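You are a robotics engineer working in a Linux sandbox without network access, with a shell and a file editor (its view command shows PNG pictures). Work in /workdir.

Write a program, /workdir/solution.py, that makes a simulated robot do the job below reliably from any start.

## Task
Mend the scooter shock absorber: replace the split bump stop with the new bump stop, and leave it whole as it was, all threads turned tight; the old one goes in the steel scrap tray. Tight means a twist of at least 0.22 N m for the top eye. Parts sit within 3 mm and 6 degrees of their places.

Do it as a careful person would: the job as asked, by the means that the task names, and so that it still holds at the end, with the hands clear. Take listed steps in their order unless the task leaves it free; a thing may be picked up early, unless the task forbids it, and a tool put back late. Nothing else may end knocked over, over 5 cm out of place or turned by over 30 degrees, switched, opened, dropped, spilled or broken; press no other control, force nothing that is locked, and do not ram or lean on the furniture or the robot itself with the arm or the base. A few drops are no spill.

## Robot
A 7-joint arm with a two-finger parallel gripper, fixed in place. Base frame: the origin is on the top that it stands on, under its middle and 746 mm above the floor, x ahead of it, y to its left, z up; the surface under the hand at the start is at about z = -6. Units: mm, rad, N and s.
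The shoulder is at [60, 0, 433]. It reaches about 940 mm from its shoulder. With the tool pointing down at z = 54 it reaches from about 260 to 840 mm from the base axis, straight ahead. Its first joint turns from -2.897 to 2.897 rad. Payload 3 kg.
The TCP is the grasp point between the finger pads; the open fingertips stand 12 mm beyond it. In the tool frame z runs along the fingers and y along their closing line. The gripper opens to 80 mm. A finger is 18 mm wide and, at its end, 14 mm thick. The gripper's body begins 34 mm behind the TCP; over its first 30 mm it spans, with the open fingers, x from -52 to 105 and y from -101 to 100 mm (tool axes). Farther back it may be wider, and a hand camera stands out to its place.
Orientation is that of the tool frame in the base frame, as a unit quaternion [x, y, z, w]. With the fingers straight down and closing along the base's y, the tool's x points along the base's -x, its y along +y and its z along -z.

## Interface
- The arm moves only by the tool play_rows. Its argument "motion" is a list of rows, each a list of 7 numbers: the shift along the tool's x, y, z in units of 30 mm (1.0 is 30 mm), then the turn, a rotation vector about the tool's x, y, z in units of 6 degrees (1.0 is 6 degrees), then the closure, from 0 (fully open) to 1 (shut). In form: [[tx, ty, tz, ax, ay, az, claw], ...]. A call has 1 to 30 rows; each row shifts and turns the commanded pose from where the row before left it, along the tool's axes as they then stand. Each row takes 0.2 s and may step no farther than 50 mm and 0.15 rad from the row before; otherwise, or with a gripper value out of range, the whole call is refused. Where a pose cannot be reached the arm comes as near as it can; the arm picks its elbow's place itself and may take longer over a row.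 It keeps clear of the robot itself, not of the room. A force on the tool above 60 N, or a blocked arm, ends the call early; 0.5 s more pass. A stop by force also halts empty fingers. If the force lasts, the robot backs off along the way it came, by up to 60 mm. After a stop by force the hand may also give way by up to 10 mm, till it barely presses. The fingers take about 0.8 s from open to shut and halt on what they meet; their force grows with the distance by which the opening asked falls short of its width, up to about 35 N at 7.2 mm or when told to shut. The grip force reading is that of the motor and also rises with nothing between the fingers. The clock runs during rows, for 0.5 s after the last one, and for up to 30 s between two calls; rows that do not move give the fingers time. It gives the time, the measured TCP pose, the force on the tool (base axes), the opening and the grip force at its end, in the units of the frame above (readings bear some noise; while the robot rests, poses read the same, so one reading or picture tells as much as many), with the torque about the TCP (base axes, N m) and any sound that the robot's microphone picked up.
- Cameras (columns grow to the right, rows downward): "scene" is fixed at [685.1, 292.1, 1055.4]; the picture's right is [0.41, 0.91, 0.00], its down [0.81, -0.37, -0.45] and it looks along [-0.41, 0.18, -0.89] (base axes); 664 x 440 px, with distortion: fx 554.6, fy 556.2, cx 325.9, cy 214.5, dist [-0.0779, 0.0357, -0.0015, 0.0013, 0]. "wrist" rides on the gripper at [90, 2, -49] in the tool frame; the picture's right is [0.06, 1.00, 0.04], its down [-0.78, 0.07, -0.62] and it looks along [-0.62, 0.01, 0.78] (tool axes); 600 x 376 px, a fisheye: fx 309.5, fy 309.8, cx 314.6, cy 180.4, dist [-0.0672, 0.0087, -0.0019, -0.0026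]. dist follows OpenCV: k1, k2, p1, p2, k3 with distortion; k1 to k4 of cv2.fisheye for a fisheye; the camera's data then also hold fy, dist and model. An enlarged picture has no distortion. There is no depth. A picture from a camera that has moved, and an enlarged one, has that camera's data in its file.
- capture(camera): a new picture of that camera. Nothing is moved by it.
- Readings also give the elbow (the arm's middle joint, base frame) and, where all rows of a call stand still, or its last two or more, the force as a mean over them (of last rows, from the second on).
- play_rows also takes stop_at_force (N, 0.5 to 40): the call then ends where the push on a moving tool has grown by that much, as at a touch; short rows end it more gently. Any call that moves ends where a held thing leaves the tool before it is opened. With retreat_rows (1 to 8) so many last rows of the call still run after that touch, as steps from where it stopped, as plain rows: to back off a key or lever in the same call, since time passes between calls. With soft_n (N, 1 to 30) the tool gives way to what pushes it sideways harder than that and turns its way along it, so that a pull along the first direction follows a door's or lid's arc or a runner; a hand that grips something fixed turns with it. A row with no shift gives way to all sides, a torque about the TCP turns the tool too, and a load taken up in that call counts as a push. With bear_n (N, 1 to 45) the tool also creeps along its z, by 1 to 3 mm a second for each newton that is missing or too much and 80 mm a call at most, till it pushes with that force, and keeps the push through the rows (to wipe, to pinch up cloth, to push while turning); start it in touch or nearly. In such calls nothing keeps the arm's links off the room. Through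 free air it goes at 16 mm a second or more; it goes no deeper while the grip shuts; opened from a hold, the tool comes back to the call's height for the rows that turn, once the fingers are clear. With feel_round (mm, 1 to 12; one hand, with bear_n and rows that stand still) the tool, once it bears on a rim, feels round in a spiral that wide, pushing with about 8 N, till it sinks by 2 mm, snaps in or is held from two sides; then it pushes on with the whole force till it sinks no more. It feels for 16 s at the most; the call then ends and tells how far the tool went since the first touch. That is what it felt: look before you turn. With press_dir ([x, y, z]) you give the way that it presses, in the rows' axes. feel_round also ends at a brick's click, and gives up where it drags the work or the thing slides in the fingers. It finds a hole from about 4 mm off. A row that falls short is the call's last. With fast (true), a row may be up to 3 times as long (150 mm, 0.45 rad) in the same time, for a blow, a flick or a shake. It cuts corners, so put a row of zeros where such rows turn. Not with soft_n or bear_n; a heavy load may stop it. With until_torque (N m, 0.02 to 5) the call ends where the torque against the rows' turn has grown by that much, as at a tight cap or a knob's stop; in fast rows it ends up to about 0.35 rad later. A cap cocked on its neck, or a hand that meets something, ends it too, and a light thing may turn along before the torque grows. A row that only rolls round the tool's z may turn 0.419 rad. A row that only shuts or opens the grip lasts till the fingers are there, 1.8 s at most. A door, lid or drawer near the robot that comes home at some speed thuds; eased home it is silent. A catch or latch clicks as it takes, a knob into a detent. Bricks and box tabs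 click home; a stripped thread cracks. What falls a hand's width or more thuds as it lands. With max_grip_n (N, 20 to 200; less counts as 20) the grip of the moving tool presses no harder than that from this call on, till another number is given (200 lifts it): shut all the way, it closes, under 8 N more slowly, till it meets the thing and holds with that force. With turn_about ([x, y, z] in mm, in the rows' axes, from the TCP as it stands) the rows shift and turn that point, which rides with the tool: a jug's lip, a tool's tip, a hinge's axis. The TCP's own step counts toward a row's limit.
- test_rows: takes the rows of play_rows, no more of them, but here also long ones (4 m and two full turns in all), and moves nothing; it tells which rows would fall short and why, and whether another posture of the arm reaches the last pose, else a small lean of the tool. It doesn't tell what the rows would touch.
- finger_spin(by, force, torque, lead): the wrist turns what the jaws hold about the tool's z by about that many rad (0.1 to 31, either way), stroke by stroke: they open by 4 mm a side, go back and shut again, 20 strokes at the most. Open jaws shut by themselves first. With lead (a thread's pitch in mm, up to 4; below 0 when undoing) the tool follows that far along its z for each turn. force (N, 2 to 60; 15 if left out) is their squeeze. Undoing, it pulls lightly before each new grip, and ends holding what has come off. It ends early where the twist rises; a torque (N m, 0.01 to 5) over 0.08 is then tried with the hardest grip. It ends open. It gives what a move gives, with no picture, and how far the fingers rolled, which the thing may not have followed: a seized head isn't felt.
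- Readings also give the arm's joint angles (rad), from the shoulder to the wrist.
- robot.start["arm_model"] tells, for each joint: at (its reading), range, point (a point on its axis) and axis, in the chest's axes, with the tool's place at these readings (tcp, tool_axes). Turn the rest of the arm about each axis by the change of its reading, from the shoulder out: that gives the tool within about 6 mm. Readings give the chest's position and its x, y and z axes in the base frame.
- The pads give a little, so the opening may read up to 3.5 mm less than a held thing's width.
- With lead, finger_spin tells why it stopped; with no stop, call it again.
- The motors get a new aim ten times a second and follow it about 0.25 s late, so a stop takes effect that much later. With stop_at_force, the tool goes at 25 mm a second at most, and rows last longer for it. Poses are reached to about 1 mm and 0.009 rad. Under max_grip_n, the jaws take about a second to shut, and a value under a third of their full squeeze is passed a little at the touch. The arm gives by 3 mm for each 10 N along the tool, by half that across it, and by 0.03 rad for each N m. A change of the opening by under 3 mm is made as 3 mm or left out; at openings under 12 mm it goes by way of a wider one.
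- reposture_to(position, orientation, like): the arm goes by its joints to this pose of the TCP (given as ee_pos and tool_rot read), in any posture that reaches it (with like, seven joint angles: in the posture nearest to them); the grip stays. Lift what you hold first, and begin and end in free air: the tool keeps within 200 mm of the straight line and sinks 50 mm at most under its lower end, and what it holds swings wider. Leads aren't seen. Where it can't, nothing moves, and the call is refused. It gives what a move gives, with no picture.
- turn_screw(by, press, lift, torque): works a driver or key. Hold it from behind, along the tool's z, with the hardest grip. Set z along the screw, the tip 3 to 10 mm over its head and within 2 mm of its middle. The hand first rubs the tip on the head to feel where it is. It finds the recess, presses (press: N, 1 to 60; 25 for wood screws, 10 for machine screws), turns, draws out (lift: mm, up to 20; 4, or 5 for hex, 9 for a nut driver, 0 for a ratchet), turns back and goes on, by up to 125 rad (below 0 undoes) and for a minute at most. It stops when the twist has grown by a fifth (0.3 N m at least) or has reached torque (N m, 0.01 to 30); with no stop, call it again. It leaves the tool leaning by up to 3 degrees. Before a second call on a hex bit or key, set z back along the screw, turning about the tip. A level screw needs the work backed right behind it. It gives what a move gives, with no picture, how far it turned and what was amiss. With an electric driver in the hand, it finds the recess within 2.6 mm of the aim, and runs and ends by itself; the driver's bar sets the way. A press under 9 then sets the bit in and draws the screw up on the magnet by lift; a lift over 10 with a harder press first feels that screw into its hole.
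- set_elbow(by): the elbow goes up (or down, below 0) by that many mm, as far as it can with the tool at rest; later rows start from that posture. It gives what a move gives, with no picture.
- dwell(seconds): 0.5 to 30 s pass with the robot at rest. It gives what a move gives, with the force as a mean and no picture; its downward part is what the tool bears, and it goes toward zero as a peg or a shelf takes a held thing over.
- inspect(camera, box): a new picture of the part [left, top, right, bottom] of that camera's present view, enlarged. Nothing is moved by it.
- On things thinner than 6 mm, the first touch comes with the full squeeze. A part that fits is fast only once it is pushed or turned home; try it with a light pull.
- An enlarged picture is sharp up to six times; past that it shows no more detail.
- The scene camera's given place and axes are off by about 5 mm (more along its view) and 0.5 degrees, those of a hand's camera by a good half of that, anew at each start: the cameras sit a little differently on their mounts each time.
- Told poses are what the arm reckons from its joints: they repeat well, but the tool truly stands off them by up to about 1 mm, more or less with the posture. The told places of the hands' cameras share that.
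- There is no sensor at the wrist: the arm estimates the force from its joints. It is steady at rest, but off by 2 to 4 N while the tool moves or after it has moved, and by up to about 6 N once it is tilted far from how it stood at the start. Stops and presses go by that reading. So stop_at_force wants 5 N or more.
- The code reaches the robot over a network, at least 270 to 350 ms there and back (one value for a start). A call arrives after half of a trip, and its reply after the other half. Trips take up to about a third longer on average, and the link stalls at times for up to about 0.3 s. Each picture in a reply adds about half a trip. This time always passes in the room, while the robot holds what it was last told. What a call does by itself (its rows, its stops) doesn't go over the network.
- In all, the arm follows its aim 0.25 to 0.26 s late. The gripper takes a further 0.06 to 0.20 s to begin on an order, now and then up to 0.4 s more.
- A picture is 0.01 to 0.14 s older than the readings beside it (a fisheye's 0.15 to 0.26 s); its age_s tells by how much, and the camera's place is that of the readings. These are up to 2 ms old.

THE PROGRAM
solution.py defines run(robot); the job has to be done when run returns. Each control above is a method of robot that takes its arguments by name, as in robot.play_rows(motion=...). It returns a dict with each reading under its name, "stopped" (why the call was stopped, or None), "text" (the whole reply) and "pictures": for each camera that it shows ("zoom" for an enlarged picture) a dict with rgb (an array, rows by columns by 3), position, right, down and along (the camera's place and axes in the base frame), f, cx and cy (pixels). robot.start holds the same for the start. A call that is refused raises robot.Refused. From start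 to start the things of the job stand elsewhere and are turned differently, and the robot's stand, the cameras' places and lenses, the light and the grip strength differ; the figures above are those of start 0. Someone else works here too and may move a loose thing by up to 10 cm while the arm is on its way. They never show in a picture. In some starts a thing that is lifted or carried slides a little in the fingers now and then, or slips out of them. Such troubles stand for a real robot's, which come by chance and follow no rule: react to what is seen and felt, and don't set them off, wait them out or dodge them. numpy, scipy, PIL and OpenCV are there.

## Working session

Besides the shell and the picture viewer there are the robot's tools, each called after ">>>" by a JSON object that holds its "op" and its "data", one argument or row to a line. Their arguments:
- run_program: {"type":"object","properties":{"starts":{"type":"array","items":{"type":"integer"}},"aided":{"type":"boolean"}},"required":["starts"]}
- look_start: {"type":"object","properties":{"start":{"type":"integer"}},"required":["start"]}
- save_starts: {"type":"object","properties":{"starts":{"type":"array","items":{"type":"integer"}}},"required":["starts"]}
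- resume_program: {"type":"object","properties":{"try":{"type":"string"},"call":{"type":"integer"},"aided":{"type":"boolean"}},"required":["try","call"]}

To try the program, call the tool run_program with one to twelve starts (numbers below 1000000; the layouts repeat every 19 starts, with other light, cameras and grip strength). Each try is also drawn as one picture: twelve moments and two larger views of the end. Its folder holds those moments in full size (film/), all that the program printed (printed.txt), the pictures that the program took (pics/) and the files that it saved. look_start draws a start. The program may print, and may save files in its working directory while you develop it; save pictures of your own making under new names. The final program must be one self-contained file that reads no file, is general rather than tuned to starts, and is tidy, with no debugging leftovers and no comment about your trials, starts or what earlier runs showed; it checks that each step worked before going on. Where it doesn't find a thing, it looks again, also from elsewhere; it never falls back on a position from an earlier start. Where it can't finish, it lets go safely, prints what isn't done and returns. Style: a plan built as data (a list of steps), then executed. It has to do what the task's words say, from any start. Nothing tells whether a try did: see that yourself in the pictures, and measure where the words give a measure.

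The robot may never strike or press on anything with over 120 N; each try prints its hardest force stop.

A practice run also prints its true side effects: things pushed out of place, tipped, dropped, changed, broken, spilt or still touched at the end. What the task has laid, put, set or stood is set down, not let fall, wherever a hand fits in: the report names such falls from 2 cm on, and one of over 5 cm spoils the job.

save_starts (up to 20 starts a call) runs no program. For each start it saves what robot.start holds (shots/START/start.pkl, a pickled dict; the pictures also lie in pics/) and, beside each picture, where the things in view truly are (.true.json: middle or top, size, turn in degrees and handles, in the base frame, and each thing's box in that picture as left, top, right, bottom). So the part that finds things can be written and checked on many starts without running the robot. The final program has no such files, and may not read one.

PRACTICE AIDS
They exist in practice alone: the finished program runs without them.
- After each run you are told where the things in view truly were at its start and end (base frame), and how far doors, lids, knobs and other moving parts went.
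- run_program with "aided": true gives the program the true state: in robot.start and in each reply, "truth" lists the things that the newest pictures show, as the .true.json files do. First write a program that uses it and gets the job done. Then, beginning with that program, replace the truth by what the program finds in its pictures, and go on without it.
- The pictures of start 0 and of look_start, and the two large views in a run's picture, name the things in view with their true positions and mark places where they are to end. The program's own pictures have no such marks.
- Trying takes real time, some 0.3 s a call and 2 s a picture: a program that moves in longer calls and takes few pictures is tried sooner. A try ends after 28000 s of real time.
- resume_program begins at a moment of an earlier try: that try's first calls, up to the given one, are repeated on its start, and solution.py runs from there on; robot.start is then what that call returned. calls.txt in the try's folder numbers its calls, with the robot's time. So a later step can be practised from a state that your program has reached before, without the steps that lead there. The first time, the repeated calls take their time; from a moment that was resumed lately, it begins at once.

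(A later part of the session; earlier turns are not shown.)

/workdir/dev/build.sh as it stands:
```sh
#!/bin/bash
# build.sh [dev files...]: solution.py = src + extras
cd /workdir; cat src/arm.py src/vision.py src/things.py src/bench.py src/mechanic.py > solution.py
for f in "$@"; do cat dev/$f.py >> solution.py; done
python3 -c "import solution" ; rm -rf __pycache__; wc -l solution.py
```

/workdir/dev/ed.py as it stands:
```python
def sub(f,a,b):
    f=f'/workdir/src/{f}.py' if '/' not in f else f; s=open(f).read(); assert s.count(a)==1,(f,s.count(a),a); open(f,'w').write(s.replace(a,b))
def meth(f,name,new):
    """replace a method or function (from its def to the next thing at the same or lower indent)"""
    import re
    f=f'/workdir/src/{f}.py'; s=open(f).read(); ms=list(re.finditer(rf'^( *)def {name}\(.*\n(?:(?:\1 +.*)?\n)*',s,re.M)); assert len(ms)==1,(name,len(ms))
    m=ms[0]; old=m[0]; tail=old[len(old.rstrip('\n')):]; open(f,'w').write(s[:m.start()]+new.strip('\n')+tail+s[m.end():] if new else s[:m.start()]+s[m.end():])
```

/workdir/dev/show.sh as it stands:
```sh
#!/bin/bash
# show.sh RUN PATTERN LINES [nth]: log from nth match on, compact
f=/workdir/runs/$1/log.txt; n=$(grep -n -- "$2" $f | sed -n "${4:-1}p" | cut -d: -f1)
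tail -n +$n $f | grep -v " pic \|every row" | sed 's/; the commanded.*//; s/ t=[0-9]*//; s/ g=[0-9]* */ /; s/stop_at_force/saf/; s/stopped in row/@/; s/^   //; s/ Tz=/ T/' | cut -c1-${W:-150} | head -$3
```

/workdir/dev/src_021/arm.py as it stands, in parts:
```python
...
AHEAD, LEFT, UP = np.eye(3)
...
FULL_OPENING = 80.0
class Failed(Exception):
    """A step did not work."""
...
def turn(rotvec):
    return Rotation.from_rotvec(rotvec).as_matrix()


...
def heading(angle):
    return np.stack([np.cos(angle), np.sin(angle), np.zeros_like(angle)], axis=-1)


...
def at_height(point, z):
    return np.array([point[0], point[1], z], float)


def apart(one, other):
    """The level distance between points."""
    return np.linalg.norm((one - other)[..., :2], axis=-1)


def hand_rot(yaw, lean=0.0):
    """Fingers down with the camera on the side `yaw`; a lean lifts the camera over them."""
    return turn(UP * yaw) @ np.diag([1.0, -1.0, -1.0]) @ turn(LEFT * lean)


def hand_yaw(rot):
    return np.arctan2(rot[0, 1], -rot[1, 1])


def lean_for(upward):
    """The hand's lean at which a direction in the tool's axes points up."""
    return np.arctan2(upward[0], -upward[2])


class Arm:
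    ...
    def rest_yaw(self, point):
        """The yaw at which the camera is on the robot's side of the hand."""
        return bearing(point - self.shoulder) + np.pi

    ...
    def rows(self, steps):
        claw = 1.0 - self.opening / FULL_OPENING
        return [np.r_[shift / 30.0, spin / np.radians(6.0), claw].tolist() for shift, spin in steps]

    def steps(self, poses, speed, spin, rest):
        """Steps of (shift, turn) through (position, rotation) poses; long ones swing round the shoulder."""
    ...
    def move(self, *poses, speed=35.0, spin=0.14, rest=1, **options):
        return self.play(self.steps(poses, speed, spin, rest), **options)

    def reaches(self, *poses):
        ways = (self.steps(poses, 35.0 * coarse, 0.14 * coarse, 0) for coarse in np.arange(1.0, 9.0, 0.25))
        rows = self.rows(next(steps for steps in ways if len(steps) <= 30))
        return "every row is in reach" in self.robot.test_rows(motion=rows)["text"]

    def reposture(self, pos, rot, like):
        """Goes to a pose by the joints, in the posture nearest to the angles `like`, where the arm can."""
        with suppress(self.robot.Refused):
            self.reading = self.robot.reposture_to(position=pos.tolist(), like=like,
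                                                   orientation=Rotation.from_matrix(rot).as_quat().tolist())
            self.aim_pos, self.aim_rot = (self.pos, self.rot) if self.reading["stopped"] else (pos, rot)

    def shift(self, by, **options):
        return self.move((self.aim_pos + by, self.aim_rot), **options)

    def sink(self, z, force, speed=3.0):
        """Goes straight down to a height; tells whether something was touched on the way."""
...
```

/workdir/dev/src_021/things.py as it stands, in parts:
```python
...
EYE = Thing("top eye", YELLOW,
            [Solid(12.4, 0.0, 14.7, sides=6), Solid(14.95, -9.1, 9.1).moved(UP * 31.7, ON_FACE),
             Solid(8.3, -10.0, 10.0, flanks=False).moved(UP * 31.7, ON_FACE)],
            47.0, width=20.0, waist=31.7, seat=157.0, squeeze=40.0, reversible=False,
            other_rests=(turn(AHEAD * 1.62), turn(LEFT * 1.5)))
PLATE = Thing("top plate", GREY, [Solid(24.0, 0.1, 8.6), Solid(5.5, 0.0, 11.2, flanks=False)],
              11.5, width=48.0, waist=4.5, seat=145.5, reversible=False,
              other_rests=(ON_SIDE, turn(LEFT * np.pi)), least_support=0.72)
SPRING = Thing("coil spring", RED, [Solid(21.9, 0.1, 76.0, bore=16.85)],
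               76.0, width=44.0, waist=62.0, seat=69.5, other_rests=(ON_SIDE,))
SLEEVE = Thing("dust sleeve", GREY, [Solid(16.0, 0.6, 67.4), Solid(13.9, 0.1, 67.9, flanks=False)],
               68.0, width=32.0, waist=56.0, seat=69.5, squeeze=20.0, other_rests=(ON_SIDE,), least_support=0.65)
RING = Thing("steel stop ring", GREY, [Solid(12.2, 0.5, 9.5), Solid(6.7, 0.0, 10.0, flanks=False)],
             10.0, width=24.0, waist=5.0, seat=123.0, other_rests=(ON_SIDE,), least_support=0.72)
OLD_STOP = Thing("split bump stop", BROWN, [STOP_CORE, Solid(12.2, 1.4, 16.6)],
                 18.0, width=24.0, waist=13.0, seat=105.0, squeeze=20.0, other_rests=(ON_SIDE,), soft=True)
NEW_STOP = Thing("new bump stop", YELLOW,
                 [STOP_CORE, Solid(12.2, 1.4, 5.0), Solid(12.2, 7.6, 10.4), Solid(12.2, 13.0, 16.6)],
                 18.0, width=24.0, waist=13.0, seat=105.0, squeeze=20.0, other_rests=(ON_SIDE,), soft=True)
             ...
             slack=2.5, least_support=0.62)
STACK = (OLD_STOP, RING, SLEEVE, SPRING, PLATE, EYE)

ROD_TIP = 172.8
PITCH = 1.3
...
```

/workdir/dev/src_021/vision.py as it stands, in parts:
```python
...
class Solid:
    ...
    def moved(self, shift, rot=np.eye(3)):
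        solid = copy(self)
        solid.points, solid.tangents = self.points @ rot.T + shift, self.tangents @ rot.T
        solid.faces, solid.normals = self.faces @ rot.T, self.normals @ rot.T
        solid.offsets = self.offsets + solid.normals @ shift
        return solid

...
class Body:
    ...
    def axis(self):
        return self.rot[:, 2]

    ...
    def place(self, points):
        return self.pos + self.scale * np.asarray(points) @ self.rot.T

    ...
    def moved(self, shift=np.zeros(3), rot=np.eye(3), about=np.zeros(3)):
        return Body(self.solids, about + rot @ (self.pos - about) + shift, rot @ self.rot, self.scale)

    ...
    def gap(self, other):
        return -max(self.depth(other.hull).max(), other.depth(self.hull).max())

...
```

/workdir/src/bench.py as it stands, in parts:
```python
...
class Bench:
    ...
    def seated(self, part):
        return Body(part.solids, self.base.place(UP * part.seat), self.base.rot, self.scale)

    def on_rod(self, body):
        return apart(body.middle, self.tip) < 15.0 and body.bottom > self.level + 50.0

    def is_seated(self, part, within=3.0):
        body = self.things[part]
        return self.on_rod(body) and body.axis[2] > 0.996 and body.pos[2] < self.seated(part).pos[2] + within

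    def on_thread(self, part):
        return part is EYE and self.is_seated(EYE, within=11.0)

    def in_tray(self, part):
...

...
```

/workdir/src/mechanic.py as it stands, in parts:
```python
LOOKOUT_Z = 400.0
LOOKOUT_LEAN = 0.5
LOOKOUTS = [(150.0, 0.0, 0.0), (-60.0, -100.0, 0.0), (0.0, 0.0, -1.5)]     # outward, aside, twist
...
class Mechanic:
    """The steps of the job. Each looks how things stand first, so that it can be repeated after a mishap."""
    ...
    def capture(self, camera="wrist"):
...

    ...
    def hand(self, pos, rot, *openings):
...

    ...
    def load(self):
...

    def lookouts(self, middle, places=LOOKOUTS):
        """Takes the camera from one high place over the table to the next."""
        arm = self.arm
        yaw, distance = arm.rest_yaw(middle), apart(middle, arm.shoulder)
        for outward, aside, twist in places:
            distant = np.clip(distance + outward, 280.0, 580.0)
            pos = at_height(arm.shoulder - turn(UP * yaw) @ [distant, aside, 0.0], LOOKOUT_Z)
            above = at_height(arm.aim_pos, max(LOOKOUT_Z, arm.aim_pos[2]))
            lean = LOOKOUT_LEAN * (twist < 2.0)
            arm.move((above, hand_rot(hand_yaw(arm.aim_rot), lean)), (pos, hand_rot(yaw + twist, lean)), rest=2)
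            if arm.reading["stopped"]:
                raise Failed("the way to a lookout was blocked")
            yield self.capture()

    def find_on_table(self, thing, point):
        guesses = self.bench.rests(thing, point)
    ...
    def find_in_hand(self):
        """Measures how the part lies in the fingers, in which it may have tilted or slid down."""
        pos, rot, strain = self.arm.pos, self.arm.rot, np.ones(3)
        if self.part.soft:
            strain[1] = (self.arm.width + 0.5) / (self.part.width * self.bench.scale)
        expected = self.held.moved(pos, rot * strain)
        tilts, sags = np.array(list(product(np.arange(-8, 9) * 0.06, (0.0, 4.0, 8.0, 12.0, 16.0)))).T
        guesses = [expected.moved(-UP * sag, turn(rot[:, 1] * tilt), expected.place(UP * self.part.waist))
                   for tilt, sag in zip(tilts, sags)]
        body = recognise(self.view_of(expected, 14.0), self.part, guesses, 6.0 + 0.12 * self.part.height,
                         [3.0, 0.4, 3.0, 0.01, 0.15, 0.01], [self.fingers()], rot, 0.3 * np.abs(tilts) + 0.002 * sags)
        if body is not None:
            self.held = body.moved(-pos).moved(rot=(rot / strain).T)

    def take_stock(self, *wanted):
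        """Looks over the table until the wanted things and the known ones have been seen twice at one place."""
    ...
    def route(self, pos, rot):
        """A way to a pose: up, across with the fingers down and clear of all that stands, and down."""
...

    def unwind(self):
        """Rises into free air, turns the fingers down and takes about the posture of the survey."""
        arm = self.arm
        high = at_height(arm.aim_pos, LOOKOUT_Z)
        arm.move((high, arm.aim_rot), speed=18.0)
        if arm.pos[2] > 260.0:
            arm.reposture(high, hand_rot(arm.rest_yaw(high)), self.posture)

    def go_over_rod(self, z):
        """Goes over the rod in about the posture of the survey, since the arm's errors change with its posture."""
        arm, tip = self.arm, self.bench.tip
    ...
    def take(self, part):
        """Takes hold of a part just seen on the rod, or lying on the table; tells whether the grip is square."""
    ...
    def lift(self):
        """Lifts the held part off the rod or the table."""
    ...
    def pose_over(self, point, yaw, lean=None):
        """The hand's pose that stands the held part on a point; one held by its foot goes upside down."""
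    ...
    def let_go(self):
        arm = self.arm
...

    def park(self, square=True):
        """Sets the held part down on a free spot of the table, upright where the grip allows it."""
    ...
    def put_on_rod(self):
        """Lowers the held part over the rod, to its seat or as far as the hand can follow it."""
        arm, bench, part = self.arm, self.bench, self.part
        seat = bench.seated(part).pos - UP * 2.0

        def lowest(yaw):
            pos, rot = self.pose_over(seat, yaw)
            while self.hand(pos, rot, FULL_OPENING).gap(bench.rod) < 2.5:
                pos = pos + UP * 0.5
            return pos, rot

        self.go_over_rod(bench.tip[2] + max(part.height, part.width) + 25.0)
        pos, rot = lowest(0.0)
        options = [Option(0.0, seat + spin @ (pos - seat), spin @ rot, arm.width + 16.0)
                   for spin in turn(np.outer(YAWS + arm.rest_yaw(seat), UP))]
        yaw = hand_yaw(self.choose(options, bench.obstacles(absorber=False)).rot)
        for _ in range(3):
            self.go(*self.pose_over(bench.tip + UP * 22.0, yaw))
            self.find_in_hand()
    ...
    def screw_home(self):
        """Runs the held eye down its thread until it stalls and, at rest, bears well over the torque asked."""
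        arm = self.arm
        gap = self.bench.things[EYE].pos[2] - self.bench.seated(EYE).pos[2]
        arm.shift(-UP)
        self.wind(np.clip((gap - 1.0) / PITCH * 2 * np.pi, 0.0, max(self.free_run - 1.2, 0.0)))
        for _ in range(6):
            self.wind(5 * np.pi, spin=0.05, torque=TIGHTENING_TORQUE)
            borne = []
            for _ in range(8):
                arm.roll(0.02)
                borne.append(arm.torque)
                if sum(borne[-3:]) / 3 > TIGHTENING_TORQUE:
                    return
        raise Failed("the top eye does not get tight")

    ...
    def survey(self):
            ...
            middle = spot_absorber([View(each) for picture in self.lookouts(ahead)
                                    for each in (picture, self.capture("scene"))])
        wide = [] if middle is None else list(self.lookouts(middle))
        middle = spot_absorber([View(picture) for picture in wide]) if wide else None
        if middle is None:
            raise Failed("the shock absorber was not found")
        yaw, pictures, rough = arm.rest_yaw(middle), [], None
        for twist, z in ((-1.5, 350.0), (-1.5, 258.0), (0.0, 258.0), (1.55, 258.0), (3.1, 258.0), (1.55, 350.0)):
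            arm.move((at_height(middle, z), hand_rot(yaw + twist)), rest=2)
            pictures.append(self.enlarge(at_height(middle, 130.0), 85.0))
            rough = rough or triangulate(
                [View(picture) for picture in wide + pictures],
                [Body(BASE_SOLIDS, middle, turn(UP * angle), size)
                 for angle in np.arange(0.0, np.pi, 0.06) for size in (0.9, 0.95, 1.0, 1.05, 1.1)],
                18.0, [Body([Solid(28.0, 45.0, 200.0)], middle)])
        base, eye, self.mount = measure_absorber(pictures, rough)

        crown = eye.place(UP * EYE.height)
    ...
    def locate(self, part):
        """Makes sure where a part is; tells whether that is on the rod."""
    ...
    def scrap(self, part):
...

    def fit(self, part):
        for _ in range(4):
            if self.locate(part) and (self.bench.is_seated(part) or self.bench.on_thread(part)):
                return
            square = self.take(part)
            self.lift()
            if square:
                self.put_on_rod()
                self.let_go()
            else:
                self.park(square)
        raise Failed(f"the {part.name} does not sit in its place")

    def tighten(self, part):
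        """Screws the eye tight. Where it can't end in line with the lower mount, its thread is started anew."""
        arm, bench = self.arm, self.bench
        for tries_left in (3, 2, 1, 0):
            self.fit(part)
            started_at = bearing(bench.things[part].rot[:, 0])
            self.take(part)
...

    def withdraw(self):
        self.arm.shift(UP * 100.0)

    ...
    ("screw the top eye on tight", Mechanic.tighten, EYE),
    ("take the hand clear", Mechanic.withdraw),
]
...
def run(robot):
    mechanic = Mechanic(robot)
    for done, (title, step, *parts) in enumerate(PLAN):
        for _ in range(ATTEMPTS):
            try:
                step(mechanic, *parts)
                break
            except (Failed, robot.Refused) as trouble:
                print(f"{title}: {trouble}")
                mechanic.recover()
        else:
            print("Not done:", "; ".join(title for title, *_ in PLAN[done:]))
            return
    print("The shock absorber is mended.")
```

```bash
cd /workdir && python3 - <<'E'
import pickle,numpy as np,glob,json
R=[]
for f in glob.glob('shots/*/start.pkl'):
    s=pickle.load(open(f,'rb')); p=np.array(s['ee_pos'])-[60,0,0]
    n=int(f.split('/')[1])
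    R.append((round(np.degrees(np.arctan2(p[1],p[0]))),round(np.hypot(*p[:2])),round(p[2]),n,n%19,np.round(s['joint angles'],1).tolist()))
R.sort()
for r in R[-14:]: print(*r)
print(min(r[1] for r in R),max(r[1] for r in R),min(r[2] for r in R),max(r[2] for r in R))
E
cd dev && python3 - <<'E'
from ed import *
meth('mechanic','lookouts','''
    def lookouts(self, middle, places=LOOKOUTS):
        """Takes the camera from one high place over the table to the next."""
        arm = self.arm
        yaw, distance = arm.rest_yaw(middle), apart(middle, arm.shoulder)
        for outward, aside, twist in places:
            distant = np.clip(distance + outward, 280.0, 580.0)
            pos = at_height(arm.shoulder - turn(UP * yaw) @ [distant, aside, 0.0], LOOKOUT_Z)
            above = at_height(arm.aim_pos, max(LOOKOUT_Z, arm.aim_pos[2]))
            eased = hand_rot(hand_yaw(arm.aim_rot), np.clip(lean_for(arm.aim_rot[2]), 0.0, LOOKOUT_LEAN))
            arm.move((above, eased), (pos, hand_rot(yaw + twist, LOOKOUT_LEAN * (twist < 2.0))), rest=2)
            if arm.reading["stopped"]:
                raise Failed("the way to a lookout was blocked")
            yield self.capture()
''')
meth('mechanic','go','''
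    def travel(self, *poses):
        stopped = self.arm.move(*poses, speed=18.0 if self.arm.holding else 35.0, rest=2)
        if stopped:
            raise Failed(f"the hand was held up on its way: {stopped}")

    def go(self, pos, rot):
        self.travel(*self.route(pos, rot))
''')
sub('mechanic','''            arm.move((at_height(middle, z), hand_rot(yaw + twist)), rest=2)
''','''            self.travel((at_height(middle, z), hand_rot(yaw + twist)))
''')
meth('mechanic','unwind','''
    def unwind(self):
        """Rises into free air and takes about the posture of the survey, there or else straight ahead."""
        arm = self.arm
        high, ahead = at_height(arm.aim_pos, LOOKOUT_Z), at_height(arm.shoulder + AHEAD * 420.0, LOOKOUT_Z)
        arm.move((high, arm.aim_rot), speed=18.0)
        for pos in (high, ahead):
            if arm.pos[2] > 260.0 and arm.reposture(pos, hand_rot(arm.rest_yaw(pos)), self.posture):
                return
''')
meth('arm','reposture','''
    def reposture(self, pos, rot, like):
        """Goes to a pose by the joints, in the posture nearest to the angles `like`; tells whether the arm could."""
        try:
            self.reading = self.robot.reposture_to(position=pos.tolist(), like=like,
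                                                   orientation=Rotation.from_matrix(rot).as_quat().tolist())
        except self.robot.Refused:
            return False
        self.aim_pos, self.aim_rot = (self.pos, self.rot) if self.reading["stopped"] else (pos, rot)
        return True
''')
sub('mechanic','''        seat = bench.seated(part).pos - UP * 2.0

        def lowest(yaw):
            pos, rot = self.pose_over(seat, yaw)
            while self.hand(pos, rot, FULL_OPENING).gap(bench.rod) < 2.5:
''','''        seat = bench.seated(part).pos - UP * 2.0
        under = bench.seated(UNDER[part]) if part in UNDER else bench.strut

        def lowest(yaw):
            pos, rot = self.pose_over(seat, yaw)
            while (self.hand(pos, rot, FULL_OPENING).gap(bench.rod) < 2.5
                   or self.hand(pos, rot, arm.width).gap(under) < 0.5):
''')
sub('things','''STACK = (OLD_STOP, RING, SLEEVE, SPRING, PLATE, EYE)
''','''STACK = (OLD_STOP, RING, SLEEVE, SPRING, PLATE, EYE)
UNDER = {RING: NEW_STOP, SLEEVE: RING, SPRING: SLEEVE, PLATE: SPRING, EYE: PLATE}
''')
sub('bench','''    def is_seated(self, part, within=3.0):
        body = self.things[part]
        return self.on_rod(body) and body.axis[2] > 0.996 and body.pos[2] < self.seated(part).pos[2] + within
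''','''    def over_seat(self, part):
        return self.things[part].pos[2] - self.seated(part).pos[2]

    def has_sunk(self, part):
        """Whether a part sits so low on the rod that the one under it must be missing."""
        return self.on_rod(self.things[part]) and self.over_seat(part) < -8.0

    def is_seated(self, part, within=3.0):
        body = self.things[part]
        return self.on_rod(body) and body.axis[2] > 0.996 and self.over_seat(part) < within and not self.has_sunk(part)
''')
sub('mechanic','''        if body is not None:
            bench.things[part] = body.moved(UP * max(0.0, bench.seated(part).bottom - body.bottom))
        return body is not None
''','''        if body is not None:
            bench.things[part] = body.moved(UP * np.clip(bench.seated(part).bottom - body.bottom, 0.0, 3.0))
        return body is not None
''')
sub('mechanic','''        gap = self.bench.things[EYE].pos[2] - self.bench.seated(EYE).pos[2]
''','''        gap = self.bench.over_seat(EYE)
''')
meth('mechanic','fit','''
    def fit(self, part):
        """Brings a part to its seat, once the part under it has been seen to be in place."""
        bench = self.bench
        for _ in range(4):
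            if not self.locate(part):
                if part in UNDER:
                    self.fit(UNDER[part])
            elif bench.is_seated(part) or bench.on_thread(part):
                return
            sunk, square = bench.has_sunk(part), self.take(part)
            self.lift()
            if square and not sunk:
                self.put_on_rod()
                self.let_go()
            else:
                self.park(square)
        raise Failed(f"the {part.name} does not sit in its place")
''')
meth('mechanic','withdraw','''
    def review(self):
        """Takes the hand clear and looks whether the old stop still lies in the tray."""
        self.take_stock()
        if not self.bench.in_tray(OLD_STOP):
            self.scrap(OLD_STOP)
''')
sub('mechanic','''("take the hand clear", Mechanic.withdraw)''','''("take the hand clear and look the work over", Mechanic.review)''')
E
```

```text
107 424 374 200 10 [1.4, -0.3, 0.5, 2.6, 0.2, 0.9, 1.7]
107 435 447 357 15 [1.4, -0.4, 0.5, 2.4, 0.2, 1.1, 1.7]
108 501 387 14 14 [0.8, -0.2, 1.1, 2.3, 0.2, 0.9, 1.7]
109 448 397 224 15 [1.3, -0.3, 0.6, 2.4, 0.2, 1.0, 1.8]
111 504 473 313 9 [1.3, -0.2, 0.6, 2.1, 0.1, 1.2, 1.8]
112 476 406 370 9 [1.4, -0.2, 0.5, 2.3, 0.1, 1.0, 1.9]
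114 506 406 33 14 [1.4, -0.1, 0.6, 2.2, 0.1, 1.0, 1.9]
115 507 440 281 15 [1.5, -0.1, 0.5, 2.2, 0.1, 1.1, 1.9]
115 507 460 294 9 [1.7, -0.2, 0.3, 2.2, 0.1, 1.1, 2.0]
117 434 485 332 9 [0.7, -0.9, 1.0, 2.3, 0.7, 1.5, 1.4]
118 435 495 34 15 [0.8, -0.9, 1.0, 2.3, 0.7, 1.5, 1.5]
120 419 485 218 9 [1.0, -0.7, 0.9, 2.3, 0.5, 1.4, 1.6]
121 437 477 238 10 [1.0, -0.6, 0.9, 2.3, 0.5, 1.3, 1.7]
121 438 485 389 9 [0.8, -0.8, 1.0, 2.3, 0.7, 1.4, 1.5]
91 553 370 497
```

```bash
cd /workdir && diff -rq src dev/src_021; grep -n "def review\|def has_sunk\|def travel\|^UNDER" src/*.py; dev/build.sh; awk 'length>120{print FNR": "length}' solution.py; python3 - <<'E'
import pickle,numpy as np,glob,json
R=set()
for f in glob.glob('shots/*/start.pkl')+glob.glob('runs/0[12]*/start.pk'):
    s=pickle.load(open(f,'rb')); p=np.array(s['ee_pos'])-[60,0,0]
    if s['time']>0: continue
    n=int(f.split('/')[1].split('start')[-1])
    R.add((round(np.hypot(*p[:2])),round(np.degrees(np.arctan2(p[1],p[0]))),round(p[2]),n,n%19,str(np.round(s['joint angles'],1).tolist()),str(np.round(s['tool_rot'],1)),str(s['chest position'])))
for r in sorted(R)[:7]: print(*r)
print(len(R))
E
```

```text
Files src/arm.py and dev/src_021/arm.py differ
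Files src/bench.py and dev/src_021/bench.py differ
Files src/mechanic.py and dev/src_021/mechanic.py differ
Files src/things.py and dev/src_021/things.py differ
src/bench.py:94:    def has_sunk(self, part):
src/mechanic.py:173:    def travel(self, *poses):
src/mechanic.py:561:    def review(self):
src/things.py:48:UNDER = {RING: NEW_STOP, SLEEVE: RING, SPRING: SLEEVE, PLATE: SPRING, EYE: PLATE}
1424 solution.py
91 2 497 5 5 [0.0, -1.1, 0.0, 2.7, 0.0, 2.2, 0.0] [ 0.   0.9  0.  -0.3] [0.1, 0.1, 432.8]
91 2 497 11082 5 [0.0, -1.1, 0.0, 2.7, 0.0, 2.2, 0.0] [ 0.   0.9  0.  -0.3] [-0.0, -0.0, 432.8]
343 27 480 35 16 [0.4, -0.7, 0.0, 2.6, 0.0, 1.2, 0.4] [0. 1. 0. 0.] [-0.1, -0.2, 433.0]
346 53 483 58 1 [0.9, -0.7, 0.0, 2.6, 0.0, 1.3, 0.9] [0. 1. 0. 0.] [-0.1, 0.1, 432.9]
355 64 421 319 15 [1.1, -0.6, 0.0, 2.7, 0.0, 1.1, 1.1] [0. 1. 0. 0.] [0.1, -0.1, 433.2]
364 67 424 371 10 [1.2, -0.6, 0.0, 2.6, 0.0, 1.1, 1.2] [0. 1. 0. 0.] [-0.0, 0.0, 432.7]
365 68 377 29 10 [1.2, -0.5, 0.0, 2.7, 0.0, 0.9, 1.2] [ 0.  1. -0.  0.] [0.1, -0.1, 432.9]
103
```

```bash
cd /workdir && python3 dev/mkresume.py 024_start11082 "fit the stop ring" "fit the dust sleeve" "steel stop ring" && dev/build.sh logger hooks resume
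```

```text
1544 solution.py
```

>>> {"op": "resume_program", "data": {
  "try": "023_start11082",
  "call": 273,
  "aided": true
}}

```text
start 11082: the program ran to its end; ended at 733 s after 119 calls; force stops 0; side effects: none; picture: runs/028_start11082/film.png
truly, at the start (base frame, mm): spring seat middle [303.0, 276.0, 55.0], turned 39.0 degrees; new bump stop middle [434.0, 443.0, -1.0], turned -39.0 degrees; coil spring middle [303.0, 276.0, 97.0], turned 39.0 degrees; top plate middle [303.0, 276.0, 140.0], turned 39.0 degrees; top eye middle [303.0, 276.0, 169.0], turned 39.0 degrees; scrap top [532.0, 336.0, -6.0], turned 9.0 degrees
truly, at the end (base frame, mm): spring seat middle [303.0, 276.0, 55.0], turned 39.0 degrees; steel stop ring middle [304.0, 276.0, 117.0], turned 30.0 degrees; dust sleeve middle [304.0, 276.0, 93.0], turned 34.0 degrees; coil spring middle [526.0, 213.0, 28.0], turned 20.0 degrees; top plate middle [380.0, 121.0, -4.0], turned 10.0 degrees; top eye middle [429.0, 200.0, 13.0], turned 30.0 degrees; split bump stop middle [536.0, 344.0, 3.0], turned 28.0 degrees; scrap top [532.0, 337.0, -6.0], turned 9.0 degrees; leaflet middle [56.0, 401.0, 131.0], turned 39.0 degrees; steel scrap tray middle [532.0, 337.0, 2.0], turned 9.0 degrees
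The shock absorber is mended.
```

```bash
cd /workdir && W=150 dev/show.sh 028_start11082 "> put_on_rod" 17 | sed 's/press_dir=[^ ]*//'; echo "PLAN = PLAN[:2]" > dev/two.py; dev/build.sh logger hooks two
```

```text
# > put_on_rod
75 [30] p=[412.5,59.8,210.3] y=-138.8 tl=0.5 F=[0.6,-2.2,0.0] T0.01 w=23.1 
76 [16] p=[302.4,276.2,210.4] y=-131.3 tl=0.3 F=[1.8,-2.5,-0.6] T-0.21 w=23.1 
# CHOSE [305.8,279.5,124.4] twist -0.0 lean 1.17 open 39 room 54 
78 [22] p=[305.5,279.8,188.7] y=-131.4 tl=67.1 F=[0.0,0.3,-1.2] T0.01 w=23.1 
# HAND[-0.1,0.1,-0.4]-0.6 steel stop ring err [-0.9,0.2,0.4] yaw 48.7 tilt 0.5 (0.98, 0.97) true [304,277,188] yaw 31 tilt 180
80 [6] p=[305.0,278.7,186.8] y=-131.3 tl=66.6 F=[0.4,-1.5,-0.6] T-0.13 w=23.1 
81 [3] saf=10 p=[304.7,278.9,179.4] y=-131.3 tl=66.6 F=[-0.3,-1.0,-0.6] T-0.14 w=23.1 
82 [2] saf=10 p=[306.2,279.0,174.8] y=-131.3 tl=66.6 F=[-0.5,-0.3,0.3] T0.01 w=23.1 
83 [3] saf=10 p=[305.4,279.2,169.1] y=-131.2 tl=66.7 F=[0.2,0.3,-0.8] T-0.01 w=23.1 
84 [16] saf=8 p=[304.7,279.2,125.6] y=-131.3 tl=66.6 F=[-0.5,-1.6,-1.2] T-0.1 w=23.1 
# > let_go
85 [1] p=[304.7,279.1,125.6] y=-131.4 tl=66.7 F=[-0.4,-1.6,-1.0] T-0.1 w=39.1 
86 [4] p=[304.7,278.4,155.0] y=-131.3 tl=66.6 F=[0.2,-1.4,0.2] T-0.26 w=39.1 
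87 [22] p=[302.3,276.2,204.5] y=-131.3 tl=0.1 F=[-0.3,-0.2,1.9] T-0.05 w=39.1 
88 [12] p=[302.0,275.9,401.1] y=-131.2 tl=0.1 F=[2.4,-3.0,0.2] T-0.16 w=39.1 
89 reposture_toposition=[303.15080803468805,276.41653709355296,400.0] like=[0.318,-0.209,0.581,2.805,0.23,0.525,-0.161] orientation=[-0.41201862127277
1529 solution.py
```

>>> {"op": "run_program", "data": {
  "starts": [7078,238,389,218,332,294,5],
  "aided": true
}}

```text
start 7078: the program ran to its end; ended at 72 s after 66 calls; force stops 0; side effects: none; picture: runs/029_start7078/film.png
truly, at the start (base frame, mm): spring seat middle [146.0, 421.0, 57.0], turned 51.0 degrees; new bump stop middle [99.0, 514.0, 3.0], turned -153.0 degrees; dust sleeve middle [146.0, 421.0, 95.0], turned 51.0 degrees; coil spring middle [146.0, 421.0, 99.0], turned 51.0 degrees; top plate middle [146.0, 421.0, 141.0], turned 51.0 degrees; top eye middle [146.0, 421.0, 169.0], turned 51.0 degrees; scrap top [228.0, 568.0, -2.0], turned -173.0 degrees
truly, at the end (base frame, mm): spring seat middle [146.0, 421.0, 57.0], turned 51.0 degrees; new bump stop middle [99.0, 514.0, 3.0], turned -153.0 degrees; coil spring middle [146.0, 421.0, 99.0], turned 51.0 degrees; top plate middle [146.0, 421.0, 141.0], turned 51.0 degrees; top eye middle [146.0, 421.0, 169.0], turned 51.0 degrees; scrap top [228.0, 568.0, -2.0], turned -173.0 degrees; leaflet middle [-89.0, 622.0, 130.0], turned 39.0 degrees
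survey the absorber and the table: the hand was held up on its way: out of reach
survey the absorber and the table: the hand was held up on its way: out of reach
survey the absorber and the table: the hand was held up on its way: out of reach
survey the absorber and the table: the hand was held up on its way: out of reach
survey the absorber and the table: the hand was held up on its way: out of reach
survey the absorber and the table: the hand was held up on its way: out of reach
Not done: survey the absorber and the table; find the scrap tray and the new bump stop

start 238: the program ran to its end; ended at 67 s after 66 calls; force stops 0; side effects: none; picture: runs/029_start238/film.png
truly, at the start (base frame, mm): spring seat middle [146.0, 421.0, 57.0], turned 51.0 degrees; new bump stop middle [99.0, 514.0, 3.0], turned -153.0 degrees; dust sleeve middle [146.0, 421.0, 95.0], turned 51.0 degrees; coil spring middle [146.0, 421.0, 99.0], turned 51.0 degrees; top plate middle [146.0, 421.0, 141.0], turned 51.0 degrees; top eye middle [146.0, 421.0, 169.0], turned 51.0 degrees; scrap top [228.0, 568.0, -2.0], turned -173.0 degrees
truly, at the end (base frame, mm): spring seat middle [146.0, 421.0, 57.0], turned 51.0 degrees; new bump stop middle [99.0, 514.0, 3.0], turned -153.0 degrees; coil spring middle [146.0, 421.0, 99.0], turned 51.0 degrees; top plate middle [146.0, 421.0, 141.0], turned 51.0 degrees; top eye middle [146.0, 421.0, 169.0], turned 51.0 degrees; scrap top [228.0, 568.0, -2.0], turned -173.0 degrees; leaflet middle [-89.0, 622.0, 130.0], turned 39.0 degrees
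survey the absorber and the table: the hand was held up on its way: out of reach
survey the absorber and the table: the hand was held up on its way: out of reach
survey the absorber and the table: the hand was held up on its way: out of reach
survey the absorber and the table: the hand was held up on its way: out of reach
survey the absorber and the table: the hand was held up on its way: out of reach
survey the absorber and the table: the hand was held up on its way: out of reach
Not done: survey the absorber and the table; find the scrap tray and the new bump stop

start 389: the program ran to its end; ended at 64 s after 66 calls; force stops 0; side effects: none; picture: runs/029_start389/film.png
truly, at the start (base frame, mm): spring seat middle [105.0, 429.0, 61.0], turned 50.0 degrees; new bump stop middle [100.0, 572.0, 4.0], turned -43.0 degrees; dust sleeve middle [105.0, 429.0, 100.0], turned 50.0 degrees; coil spring middle [105.0, 429.0, 104.0], turned 50.0 degrees; top plate middle [105.0, 429.0, 148.0], turned 50.0 degrees; top eye middle [105.0, 429.0, 177.0], turned 50.0 degrees; scrap top [328.0, 579.0, -1.0], turned -154.0 degrees
truly, at the end (base frame, mm): spring seat middle [105.0, 429.0, 61.0], turned 50.0 degrees; new bump stop middle [100.0, 572.0, 4.0], turned -43.0 degrees; dust sleeve middle [105.0, 429.0, 100.0], turned 50.0 degrees; coil spring middle [105.0, 429.0, 104.0], turned 50.0 degrees; top plate middle [105.0, 429.0, 148.0], turned 50.0 degrees; top eye middle [105.0, 429.0, 177.0], turned 50.0 degrees; scrap top [328.0, 579.0, -1.0], turned -154.0 degrees; leaflet middle [-61.0, 594.0, 139.0], turned 49.0 degrees
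survey the absorber and the table: the hand was held up on its way: out of reach
survey the absorber and the table: the hand was held up on its way: out of reach
survey the absorber and the table: the hand was held up on its way: out of reach
survey the absorber and the table: the hand was held up on its way: out of reach
survey the absorber and the table: the hand was held up on its way: out of reach
survey the absorber and the table: the hand was held up on its way: out of reach
Not done: survey the absorber and the table; find the scrap tray and the new bump stop

start 218: the program ran to its end; ended at 69 s after 66 calls; force stops 0; side effects: none; picture: runs/029_start218/film.png
truly, at the start (base frame, mm): spring seat middle [105.0, 429.0, 61.0], turned 50.0 degrees; new bump stop middle [100.0, 572.0, 4.0], turned -43.0 degrees; dust sleeve middle [105.0, 429.0, 100.0], turned 50.0 degrees; coil spring middle [105.0, 429.0, 104.0], turned 50.0 degrees; top plate middle [105.0, 429.0, 148.0], turned 50.0 degrees; top eye middle [105.0, 429.0, 177.0], turned 50.0 degrees; scrap top [328.0, 579.0, -1.0], turned -154.0 degrees
truly, at the end (base frame, mm): spring seat middle [105.0, 429.0, 61.0], turned 50.0 degrees; new bump stop middle [100.0, 572.0, 4.0], turned -43.0 degrees; coil spring middle [105.0, 429.0, 104.0], turned 50.0 degrees; top plate middle [105.0, 429.0, 148.0], turned 50.0 degrees; top eye middle [105.0, 429.0, 177.0], turned 50.0 degrees; scrap top [328.0, 579.0, -1.0], turned -154.0 degrees; leaflet middle [-61.0, 594.0, 139.0], turned 49.0 degrees
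survey the absorber and the table: the hand was held up on its way: out of reach
survey the absorber and the table: the hand was held up on its way: out of reach
survey the absorber and the table: the hand was held up on its way: out of reach
survey the absorber and the table: the hand was held up on its way: out of reach
survey the absorber and the table: the hand was held up on its way: out of reach
survey the absorber and the table: the hand was held up on its way: out of reach
Not done: survey the absorber and the table; find the scrap tray and the new bump stop

start 332: the program ran to its end; ended at 59 s after 66 calls; force stops 0; side effects: none; picture: runs/029_start332/film.png
truly, at the start (base frame, mm): spring seat middle [105.0, 429.0, 61.0], turned 50.0 degrees; new bump stop middle [100.0, 572.0, 4.0], turned -43.0 degrees; dust sleeve middle [105.0, 429.0, 100.0], turned 50.0 degrees; coil spring middle [105.0, 429.0, 104.0], turned 50.0 degrees; top plate middle [105.0, 429.0, 148.0], turned 50.0 degrees; top eye middle [105.0, 429.0, 177.0], turned 50.0 degrees; scrap top [328.0, 579.0, -1.0], turned -154.0 degrees
truly, at the end (base frame, mm): spring seat middle [105.0, 429.0, 61.0], turned 50.0 degrees; new bump stop middle [100.0, 572.0, 4.0], turned -43.0 degrees; dust sleeve middle [105.0, 429.0, 100.0], turned 50.0 degrees; coil spring middle [105.0, 429.0, 104.0], turned 50.0 degrees; top plate middle [105.0, 429.0, 148.0], turned 50.0 degrees; top eye middle [105.0, 429.0, 177.0], turned 50.0 degrees; scrap top [328.0, 579.0, -1.0], turned -154.0 degrees; leaflet middle [-61.0, 594.0, 139.0], turned 49.0 degrees
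survey the absorber and the table: the hand was held up on its way: out of reach
survey the absorber and the table: the hand was held up on its way: out of reach
survey the absorber and the table: the hand was held up on its way: out of reach
survey the absorber and the table: the hand was held up on its way: out of reach
survey the absorber and the table: the hand was held up on its way: out of reach
survey the absorber and the table: the hand was held up on its way: out of reach
Not done: survey the absorber and the table; find the scrap tray and the new bump stop

start 294: the program ran to its end; ended at 61 s after 29 calls; force stops 0; side effects: none; picture: runs/029_start294/film.png
truly, at the start (base frame, mm): spring seat middle [105.0, 429.0, 61.0], turned 50.0 degrees; new bump stop middle [100.0, 572.0, 4.0], turned -43.0 degrees; dust sleeve middle [105.0, 429.0, 100.0], turned 50.0 degrees; coil spring middle [105.0, 429.0, 104.0], turned 50.0 degrees; top plate middle [105.0, 429.0, 148.0], turned 50.0 degrees; top eye middle [105.0, 429.0, 177.0], turned 50.0 degrees; scrap top [328.0, 579.0, -1.0], turned -154.0 degrees; leaflet middle [-61.0, 594.0, 139.0], turned 49.0 degrees
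truly, at the end (base frame, mm): spring seat middle [105.0, 429.0, 61.0], turned 50.0 degrees; new bump stop middle [100.0, 572.0, 4.0], turned -43.0 degrees; coil spring middle [105.0, 429.0, 104.0], turned 50.0 degrees; top plate middle [105.0, 429.0, 148.0], turned 50.0 degrees; top eye middle [105.0, 429.0, 177.0], turned 50.0 degrees; scrap top [328.0, 579.0, -1.0], turned -154.0 degrees
The shock absorber is mended.

start 5: the program ran to its end; ended at 60 s after 29 calls; force stops 0; side effects: none; picture: runs/029_start5/film.png
truly, at the start (base frame, mm): spring seat middle [303.0, 276.0, 55.0], turned 39.0 degrees; new bump stop middle [434.0, 443.0, -1.0], turned -39.0 degrees; coil spring middle [303.0, 276.0, 97.0], turned 39.0 degrees; top plate middle [303.0, 276.0, 140.0], turned 39.0 degrees; top eye middle [303.0, 276.0, 169.0], turned 39.0 degrees; scrap top [532.0, 336.0, -6.0], turned 9.0 degrees
truly, at the end (base frame, mm): spring seat middle [303.0, 276.0, 55.0], turned 39.0 degrees; new bump stop middle [434.0, 443.0, -1.0], turned -39.0 degrees; coil spring middle [303.0, 276.0, 97.0], turned 39.0 degrees; top plate middle [303.0, 276.0, 140.0], turned 39.0 degrees; top eye middle [303.0, 276.0, 169.0], turned 39.0 degrees; scrap top [532.0, 336.0, -6.0], turned 9.0 degrees
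The shock absorber is mended.
```

```bash
cd /workdir && W=230 dev/show.sh 029_start7078 "STEP" 4;  W=230 dev/show.sh 029_start332 "STEP" 3; W=130 dev/show.sh $(ls -d runs/*_start34 | tail -1 | cut -d/ -f2) "STEP" 3
cat > dev/probe.py <<'E'


def run(robot):
    m = Mechanic(robot); arm = m.arm; f = open('log.txt', 'w')
    def say(*a): print(*a, file=f, flush=True)
    def test(tag, *poses):
        st = arm.steps(poses, 35., .14, 0)[:30]
        t = robot.test_rows(motion=arm.rows(st))['text']
        say(tag, len(st), 'OK' if 'every row is in reach' in t else t.replace('\n', ' ')[:110] + ' ... ' + t.replace('\n', ' ')[-110:])
    p, r = arm.pos, arm.rot; y = arm.rest_yaw(p)
    say(p, arm.joints, robot.start['elbow'])
    for tag, d in (('+x', AHEAD), ('-x', -AHEAD), ('+y', LEFT), ('-y', -LEFT), ('up', UP), ('down', -UP * .7), ('out', -heading(y))):
        test(tag, (p + d * 140, r))
    test('yaw+', (p, hand_rot(hand_yaw(r) + 1.2))); test('rest', (p, hand_rot(y)))
    sw = turn(-UP * 0.8); test('swing', (arm.shoulder + sw @ (p - arm.shoulder), sw @ r))
    test('+x300', (p + AHEAD * 245, r))
    out = at_height(arm.shoulder - heading(y) * 540, 400)
    test('out,down', (out, r))
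    for like in ([1.3, 0.3, 0, 1.6, 0, 1.7, 0],):
        for goal in (at_height(arm.shoulder + heading(1.3) * 560, 400),):
            try:
                q = robot.reposture_to(position=goal.tolist(), orientation=Rotation.from_matrix(hand_rot(1.3 + np.pi, .5)).as_quat().tolist(), like=like)
                say('reposture', q['ee_pos'], q['joint angles'])
            except robot.Refused as e: say('refused', e)
E
dev/build.sh probe
```

```text
# STEP survey the absorber and the table call 0 free_run 0.0
1 [15] p=[-86.1,452.6,453.7] y=-157.3 tl=8.2 F=[0.1,1.0,0.5] T-0.15 w=80.0 out of reach,approached as far as the arm can: row 4 (row 4: the arm would meet the robot's body; short by 7.0 mm and 0.035 rad)
3 [17] p=[-41.4,452.4,448.3] y=-151.0 tl=10.8 F=[-0.4,1.9,1.4] T0.08 w=80.0 out of reach,approached as far as the arm can: row 5 (row 5: the arm would meet the robot's body; short by 20.0 mm and 0.052 rad)
5 [11] p=[-39.2,451.7,447.8] y=-151.9 tl=10.8 F=[-0.4,2.7,1.3] T-0.01 w=80.0 out of reach,approached as far as the arm can: row 4 (row 4: the arm would meet the robot's body; short by 31.0 mm and 0.105 rad)
# STEP survey the absorber and the table call 0 free_run 0.0
1 [14] p=[-54.0,479.7,449.8] y=-146.0 tl=11.8 F=[-0.9,0.9,0.4] T-0.02 w=80.0 out of reach,approached as far as the arm can: row 5 (row 5: the arm would meet the robot's body; short by 3.0 mm and 0.017 rad)
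3 [15] p=[-52.4,479.5,450.6] y=-145.7 tl=11.7 F=[-1.0,0.2,0.3] T0.03 w=80.0 out of reach,approached as far as the arm can: row 4 (row 4: the arm would meet the robot's body; short by 31.0 mm and 0.087 rad)
1448 solution.pyls: cannot access 'runs/*_start34': No such file or directory
grep: /workdir/runs/STEP/log.txt: No such file or directory
tail: invalid number of lines: ‘+’
```

>>> {"op": "run_program", "data": {
  "starts": [7078,332],
  "aided": true
}}

```text
start 7078: the program ran to its end; ended at 5 s after 13 calls; force stops 0; side effects: none; picture: runs/030_start7078/film.png
truly, at the start (base frame, mm): spring seat middle [146.0, 421.0, 57.0], turned 51.0 degrees; new bump stop middle [99.0, 514.0, 3.0], turned -153.0 degrees; dust sleeve middle [146.0, 421.0, 95.0], turned 51.0 degrees; coil spring middle [146.0, 421.0, 99.0], turned 51.0 degrees; top plate middle [146.0, 421.0, 141.0], turned 51.0 degrees; top eye middle [146.0, 421.0, 169.0], turned 51.0 degrees; scrap top [228.0, 568.0, -2.0], turned -173.0 degrees
truly, at the end (base frame, mm): spring seat middle [146.0, 421.0, 57.0], turned 51.0 degrees; new bump stop middle [99.0, 514.0, 3.0], turned -153.0 degrees; dust sleeve middle [146.0, 421.0, 95.0], turned 51.0 degrees; coil spring middle [146.0, 421.0, 99.0], turned 51.0 degrees; top plate middle [146.0, 421.0, 141.0], turned 51.0 degrees; top eye middle [146.0, 421.0, 169.0], turned 51.0 degrees; scrap top [228.0, 568.0, -2.0], turned -173.0 degrees

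start 332: the program ran to its end; ended at 5 s after 13 calls; force stops 0; side effects: none; picture: runs/030_start332/film.png
truly, at the start (base frame, mm): spring seat middle [105.0, 429.0, 61.0], turned 50.0 degrees; new bump stop middle [100.0, 572.0, 4.0], turned -43.0 degrees; dust sleeve middle [105.0, 429.0, 100.0], turned 50.0 degrees; coil spring middle [105.0, 429.0, 104.0], turned 50.0 degrees; top plate middle [105.0, 429.0, 148.0], turned 50.0 degrees; top eye middle [105.0, 429.0, 177.0], turned 50.0 degrees; scrap top [328.0, 579.0, -1.0], turned -154.0 degrees
truly, at the end (base frame, mm): spring seat middle [105.0, 429.0, 61.0], turned 50.0 degrees; new bump stop middle [100.0, 572.0, 4.0], turned -43.0 degrees; dust sleeve middle [105.0, 429.0, 100.0], turned 50.0 degrees; coil spring middle [105.0, 429.0, 104.0], turned 50.0 degrees; top plate middle [105.0, 429.0, 148.0], turned 50.0 degrees; top eye middle [105.0, 429.0, 177.0], turned 50.0 degrees; scrap top [328.0, 579.0, -1.0], turned -154.0 degrees
```

```bash
cd /workdir && cat runs/030_*/log.txt | cut -c1-260
```

```text
[-136.9  386.8  484.9] [0.735, -0.88, 1.007, 2.278, 0.714, 1.47, 1.436] [-147.1, -93.1, 668.2]
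+x 4 would fall short: row 3, 4 (row 3: the arm would meet the robot's body; short by 35.0 mm and 0.0 rad; another  ... m would meet the robot's body; short by 35.0 mm and 0.0 rad; another posture of the arm reaches the last pose)
-x 4 OK
+y 4 OK
-y 4 would fall short: row 2, 3, 4 (row 2: the arm would meet the robot's body; short by 18.0 mm and 0.0 rad; no cl ... m would meet the robot's body; short by 18.0 mm and 0.0 rad; no clear posture reaches the last pose from here)
up 4 OK
down 3 OK
out 4 OK
yaw+ 9 OK
rest 15 OK
swing 10 would fall short: row 3, 5, 6, 7, 8, 9, 10 (row 3: the arm would meet the robot's body; short by 32.0 mm and 0 ...  would meet the robot's body; short by 32.0 mm and 0.07 rad; another posture of the arm reaches the last pose)
+x300 7 would fall short: row 3, 4, 5, 6, 7 (row 3: the arm would meet the robot's body; short by 35.0 mm and 0.0 rad; ... m would meet the robot's body; short by 35.0 mm and 0.0 rad; another posture of the arm reaches the last pose)
out,down 4 OK
refused it found no way there; nothing moved
[-159.   378.2  476. ] [0.887, -0.757, 0.984, 2.299, 0.623, 1.372, 1.574] [-109.1, -99.1, 694.2]
+x 4 would fall short: row 3, 4 (row 3: the arm would meet the robot's body; short by 12.0 mm and 0.0 rad; another  ... m would meet the robot's body; short by 12.0 mm and 0.0 rad; another posture of the arm reaches the last pose)
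-x 4 OK
+y 4 OK
-y 4 would fall short: row 2, 3, 4 (row 2: the arm would meet the robot's body; short by 28.0 mm and 0.0 rad; no cl ... m would meet the robot's body; short by 28.0 mm and 0.0 rad; no clear posture reaches the last pose from here)
up 4 OK
down 3 OK
out 4 OK
yaw+ 9 OK
rest 15 OK
swing 10 would fall short: row 3, 5, 6, 7, 8, 9, 10 (row 3: the arm would meet the robot's body; short by 12.0 mm and 0 ... would meet the robot's body; short by 12.0 mm and 0.035 rad; another posture of the arm reaches the last pose)
+x300 7 would fall short: row 3, 4, 5, 6, 7 (row 3: the arm would meet the robot's body; short by 12.0 mm and 0.0 rad; ... m would meet the robot's body; short by 12.0 mm and 0.0 rad; another posture of the arm reaches the last pose)
out,down 4 OK
refused it found no way there; nothing moved
```

```bash
cd /workdir && python3 - <<'E'
import pickle,glob
for r in ('029_start7078','029_start332','024_start7078'): print(r,[pickle.load(open(f,'rb'))['q'] for f in sorted(glob.glob(f'runs/{r}/c*.pkl'))[:2]])
E
cat > dev/probe.py <<'E'


def run(robot):
    m = Mechanic(robot); arm = m.arm; f = open('log.txt', 'w')
    def say(*a): print(*a, file=f, flush=True)
    def test(tag, *poses):
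        st = arm.steps(poses, 35., .14, 0)[:30]
        t = robot.test_rows(motion=arm.rows(st))['text']
        say(tag, len(st), 'OK' if 'every row is in reach' in t else t.replace('\n', ' ')[:40])
    def state(tag): say(tag, arm.pos, arm.joints, arm.reading['elbow'], 'REACH' * ('out of reach' in arm.reading['text']))
    state('start')
    p, r = arm.pos, arm.rot; y = arm.rest_yaw(p); goal = at_height(arm.shoulder + heading(1.35) * 580, 400), hand_rot(1.35 + np.pi, .5)
    test('rest,go', (p, hand_rot(y)), goal); test('rest+down,go', (at_height(p, 400), hand_rot(y)), goal); test('down,go', (at_height(p, 400), r), goal)
    try:
        arm.reading = robot.set_elbow(by=150); state('elbow'); say(arm.reading['text'].split('\n')[-2:])
    except robot.Refused as e: say('refused', e)
    test('go', goal)
    for _ in m.lookouts(np.array([120., 425, 0])): state('lookout')
E
dev/build.sh probe
```

```text
029_start7078 [[0.03, -1.454, 1.072, 2.129, 1.269, 2.044, 0.581], [-0.131, -1.559, 1.03, 2.136, 1.318, 2.192, 0.326]]
029_start332 [[-0.124, -1.417, 1.11, 2.035, 1.283, 2.096, 0.319], [-0.127, -1.415, 1.112, 2.032, 1.272, 2.098, 0.314]]
024_start7078 [[0.37, -1.351, 0.972, 2.37, 1.381, 2.014, 1.14], [0.372, -1.351, 0.972, 2.37, 1.379, 2.012, 1.14]]
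1442 solution.py
```

>>> {"op": "run_program", "data": {
  "starts": [7078,332],
  "aided": true
}}

```text
start 7078: the program ran to its end; ended at 11 s after 11 calls; force stops 0; side effects: none; picture: runs/031_start7078/film.png
truly, at the start (base frame, mm): spring seat middle [146.0, 421.0, 57.0], turned 51.0 degrees; new bump stop middle [99.0, 514.0, 3.0], turned -153.0 degrees; dust sleeve middle [146.0, 421.0, 95.0], turned 51.0 degrees; coil spring middle [146.0, 421.0, 99.0], turned 51.0 degrees; top plate middle [146.0, 421.0, 141.0], turned 51.0 degrees; top eye middle [146.0, 421.0, 169.0], turned 51.0 degrees; scrap top [228.0, 568.0, -2.0], turned -173.0 degrees
truly, at the end (base frame, mm): spring seat middle [146.0, 421.0, 57.0], turned 51.0 degrees; new bump stop middle [99.0, 514.0, 3.0], turned -153.0 degrees; coil spring middle [146.0, 421.0, 99.0], turned 51.0 degrees; top plate middle [146.0, 421.0, 141.0], turned 51.0 degrees; top eye middle [146.0, 421.0, 169.0], turned 51.0 degrees; scrap top [228.0, 568.0, -2.0], turned -173.0 degrees; leaflet middle [-89.0, 622.0, 130.0], turned 39.0 degrees

start 332: the program ran to its end; ended at 10 s after 11 calls; force stops 0; side effects: none; picture: runs/031_start332/film.png
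truly, at the start (base frame, mm): spring seat middle [105.0, 429.0, 61.0], turned 50.0 degrees; new bump stop middle [100.0, 572.0, 4.0], turned -43.0 degrees; dust sleeve middle [105.0, 429.0, 100.0], turned 50.0 degrees; coil spring middle [105.0, 429.0, 104.0], turned 50.0 degrees; top plate middle [105.0, 429.0, 148.0], turned 50.0 degrees; top eye middle [105.0, 429.0, 177.0], turned 50.0 degrees; scrap top [328.0, 579.0, -1.0], turned -154.0 degrees
truly, at the end (base frame, mm): spring seat middle [105.0, 429.0, 61.0], turned 50.0 degrees; new bump stop middle [100.0, 572.0, 4.0], turned -43.0 degrees; dust sleeve middle [105.0, 429.0, 100.0], turned 50.0 degrees; coil spring middle [105.0, 429.0, 104.0], turned 50.0 degrees; top plate middle [105.0, 429.0, 148.0], turned 50.0 degrees; top eye middle [105.0, 429.0, 177.0], turned 50.0 degrees; scrap top [328.0, 579.0, -1.0], turned -154.0 degrees; leaflet middle [-61.0, 594.0, 139.0], turned 49.0 degrees
```

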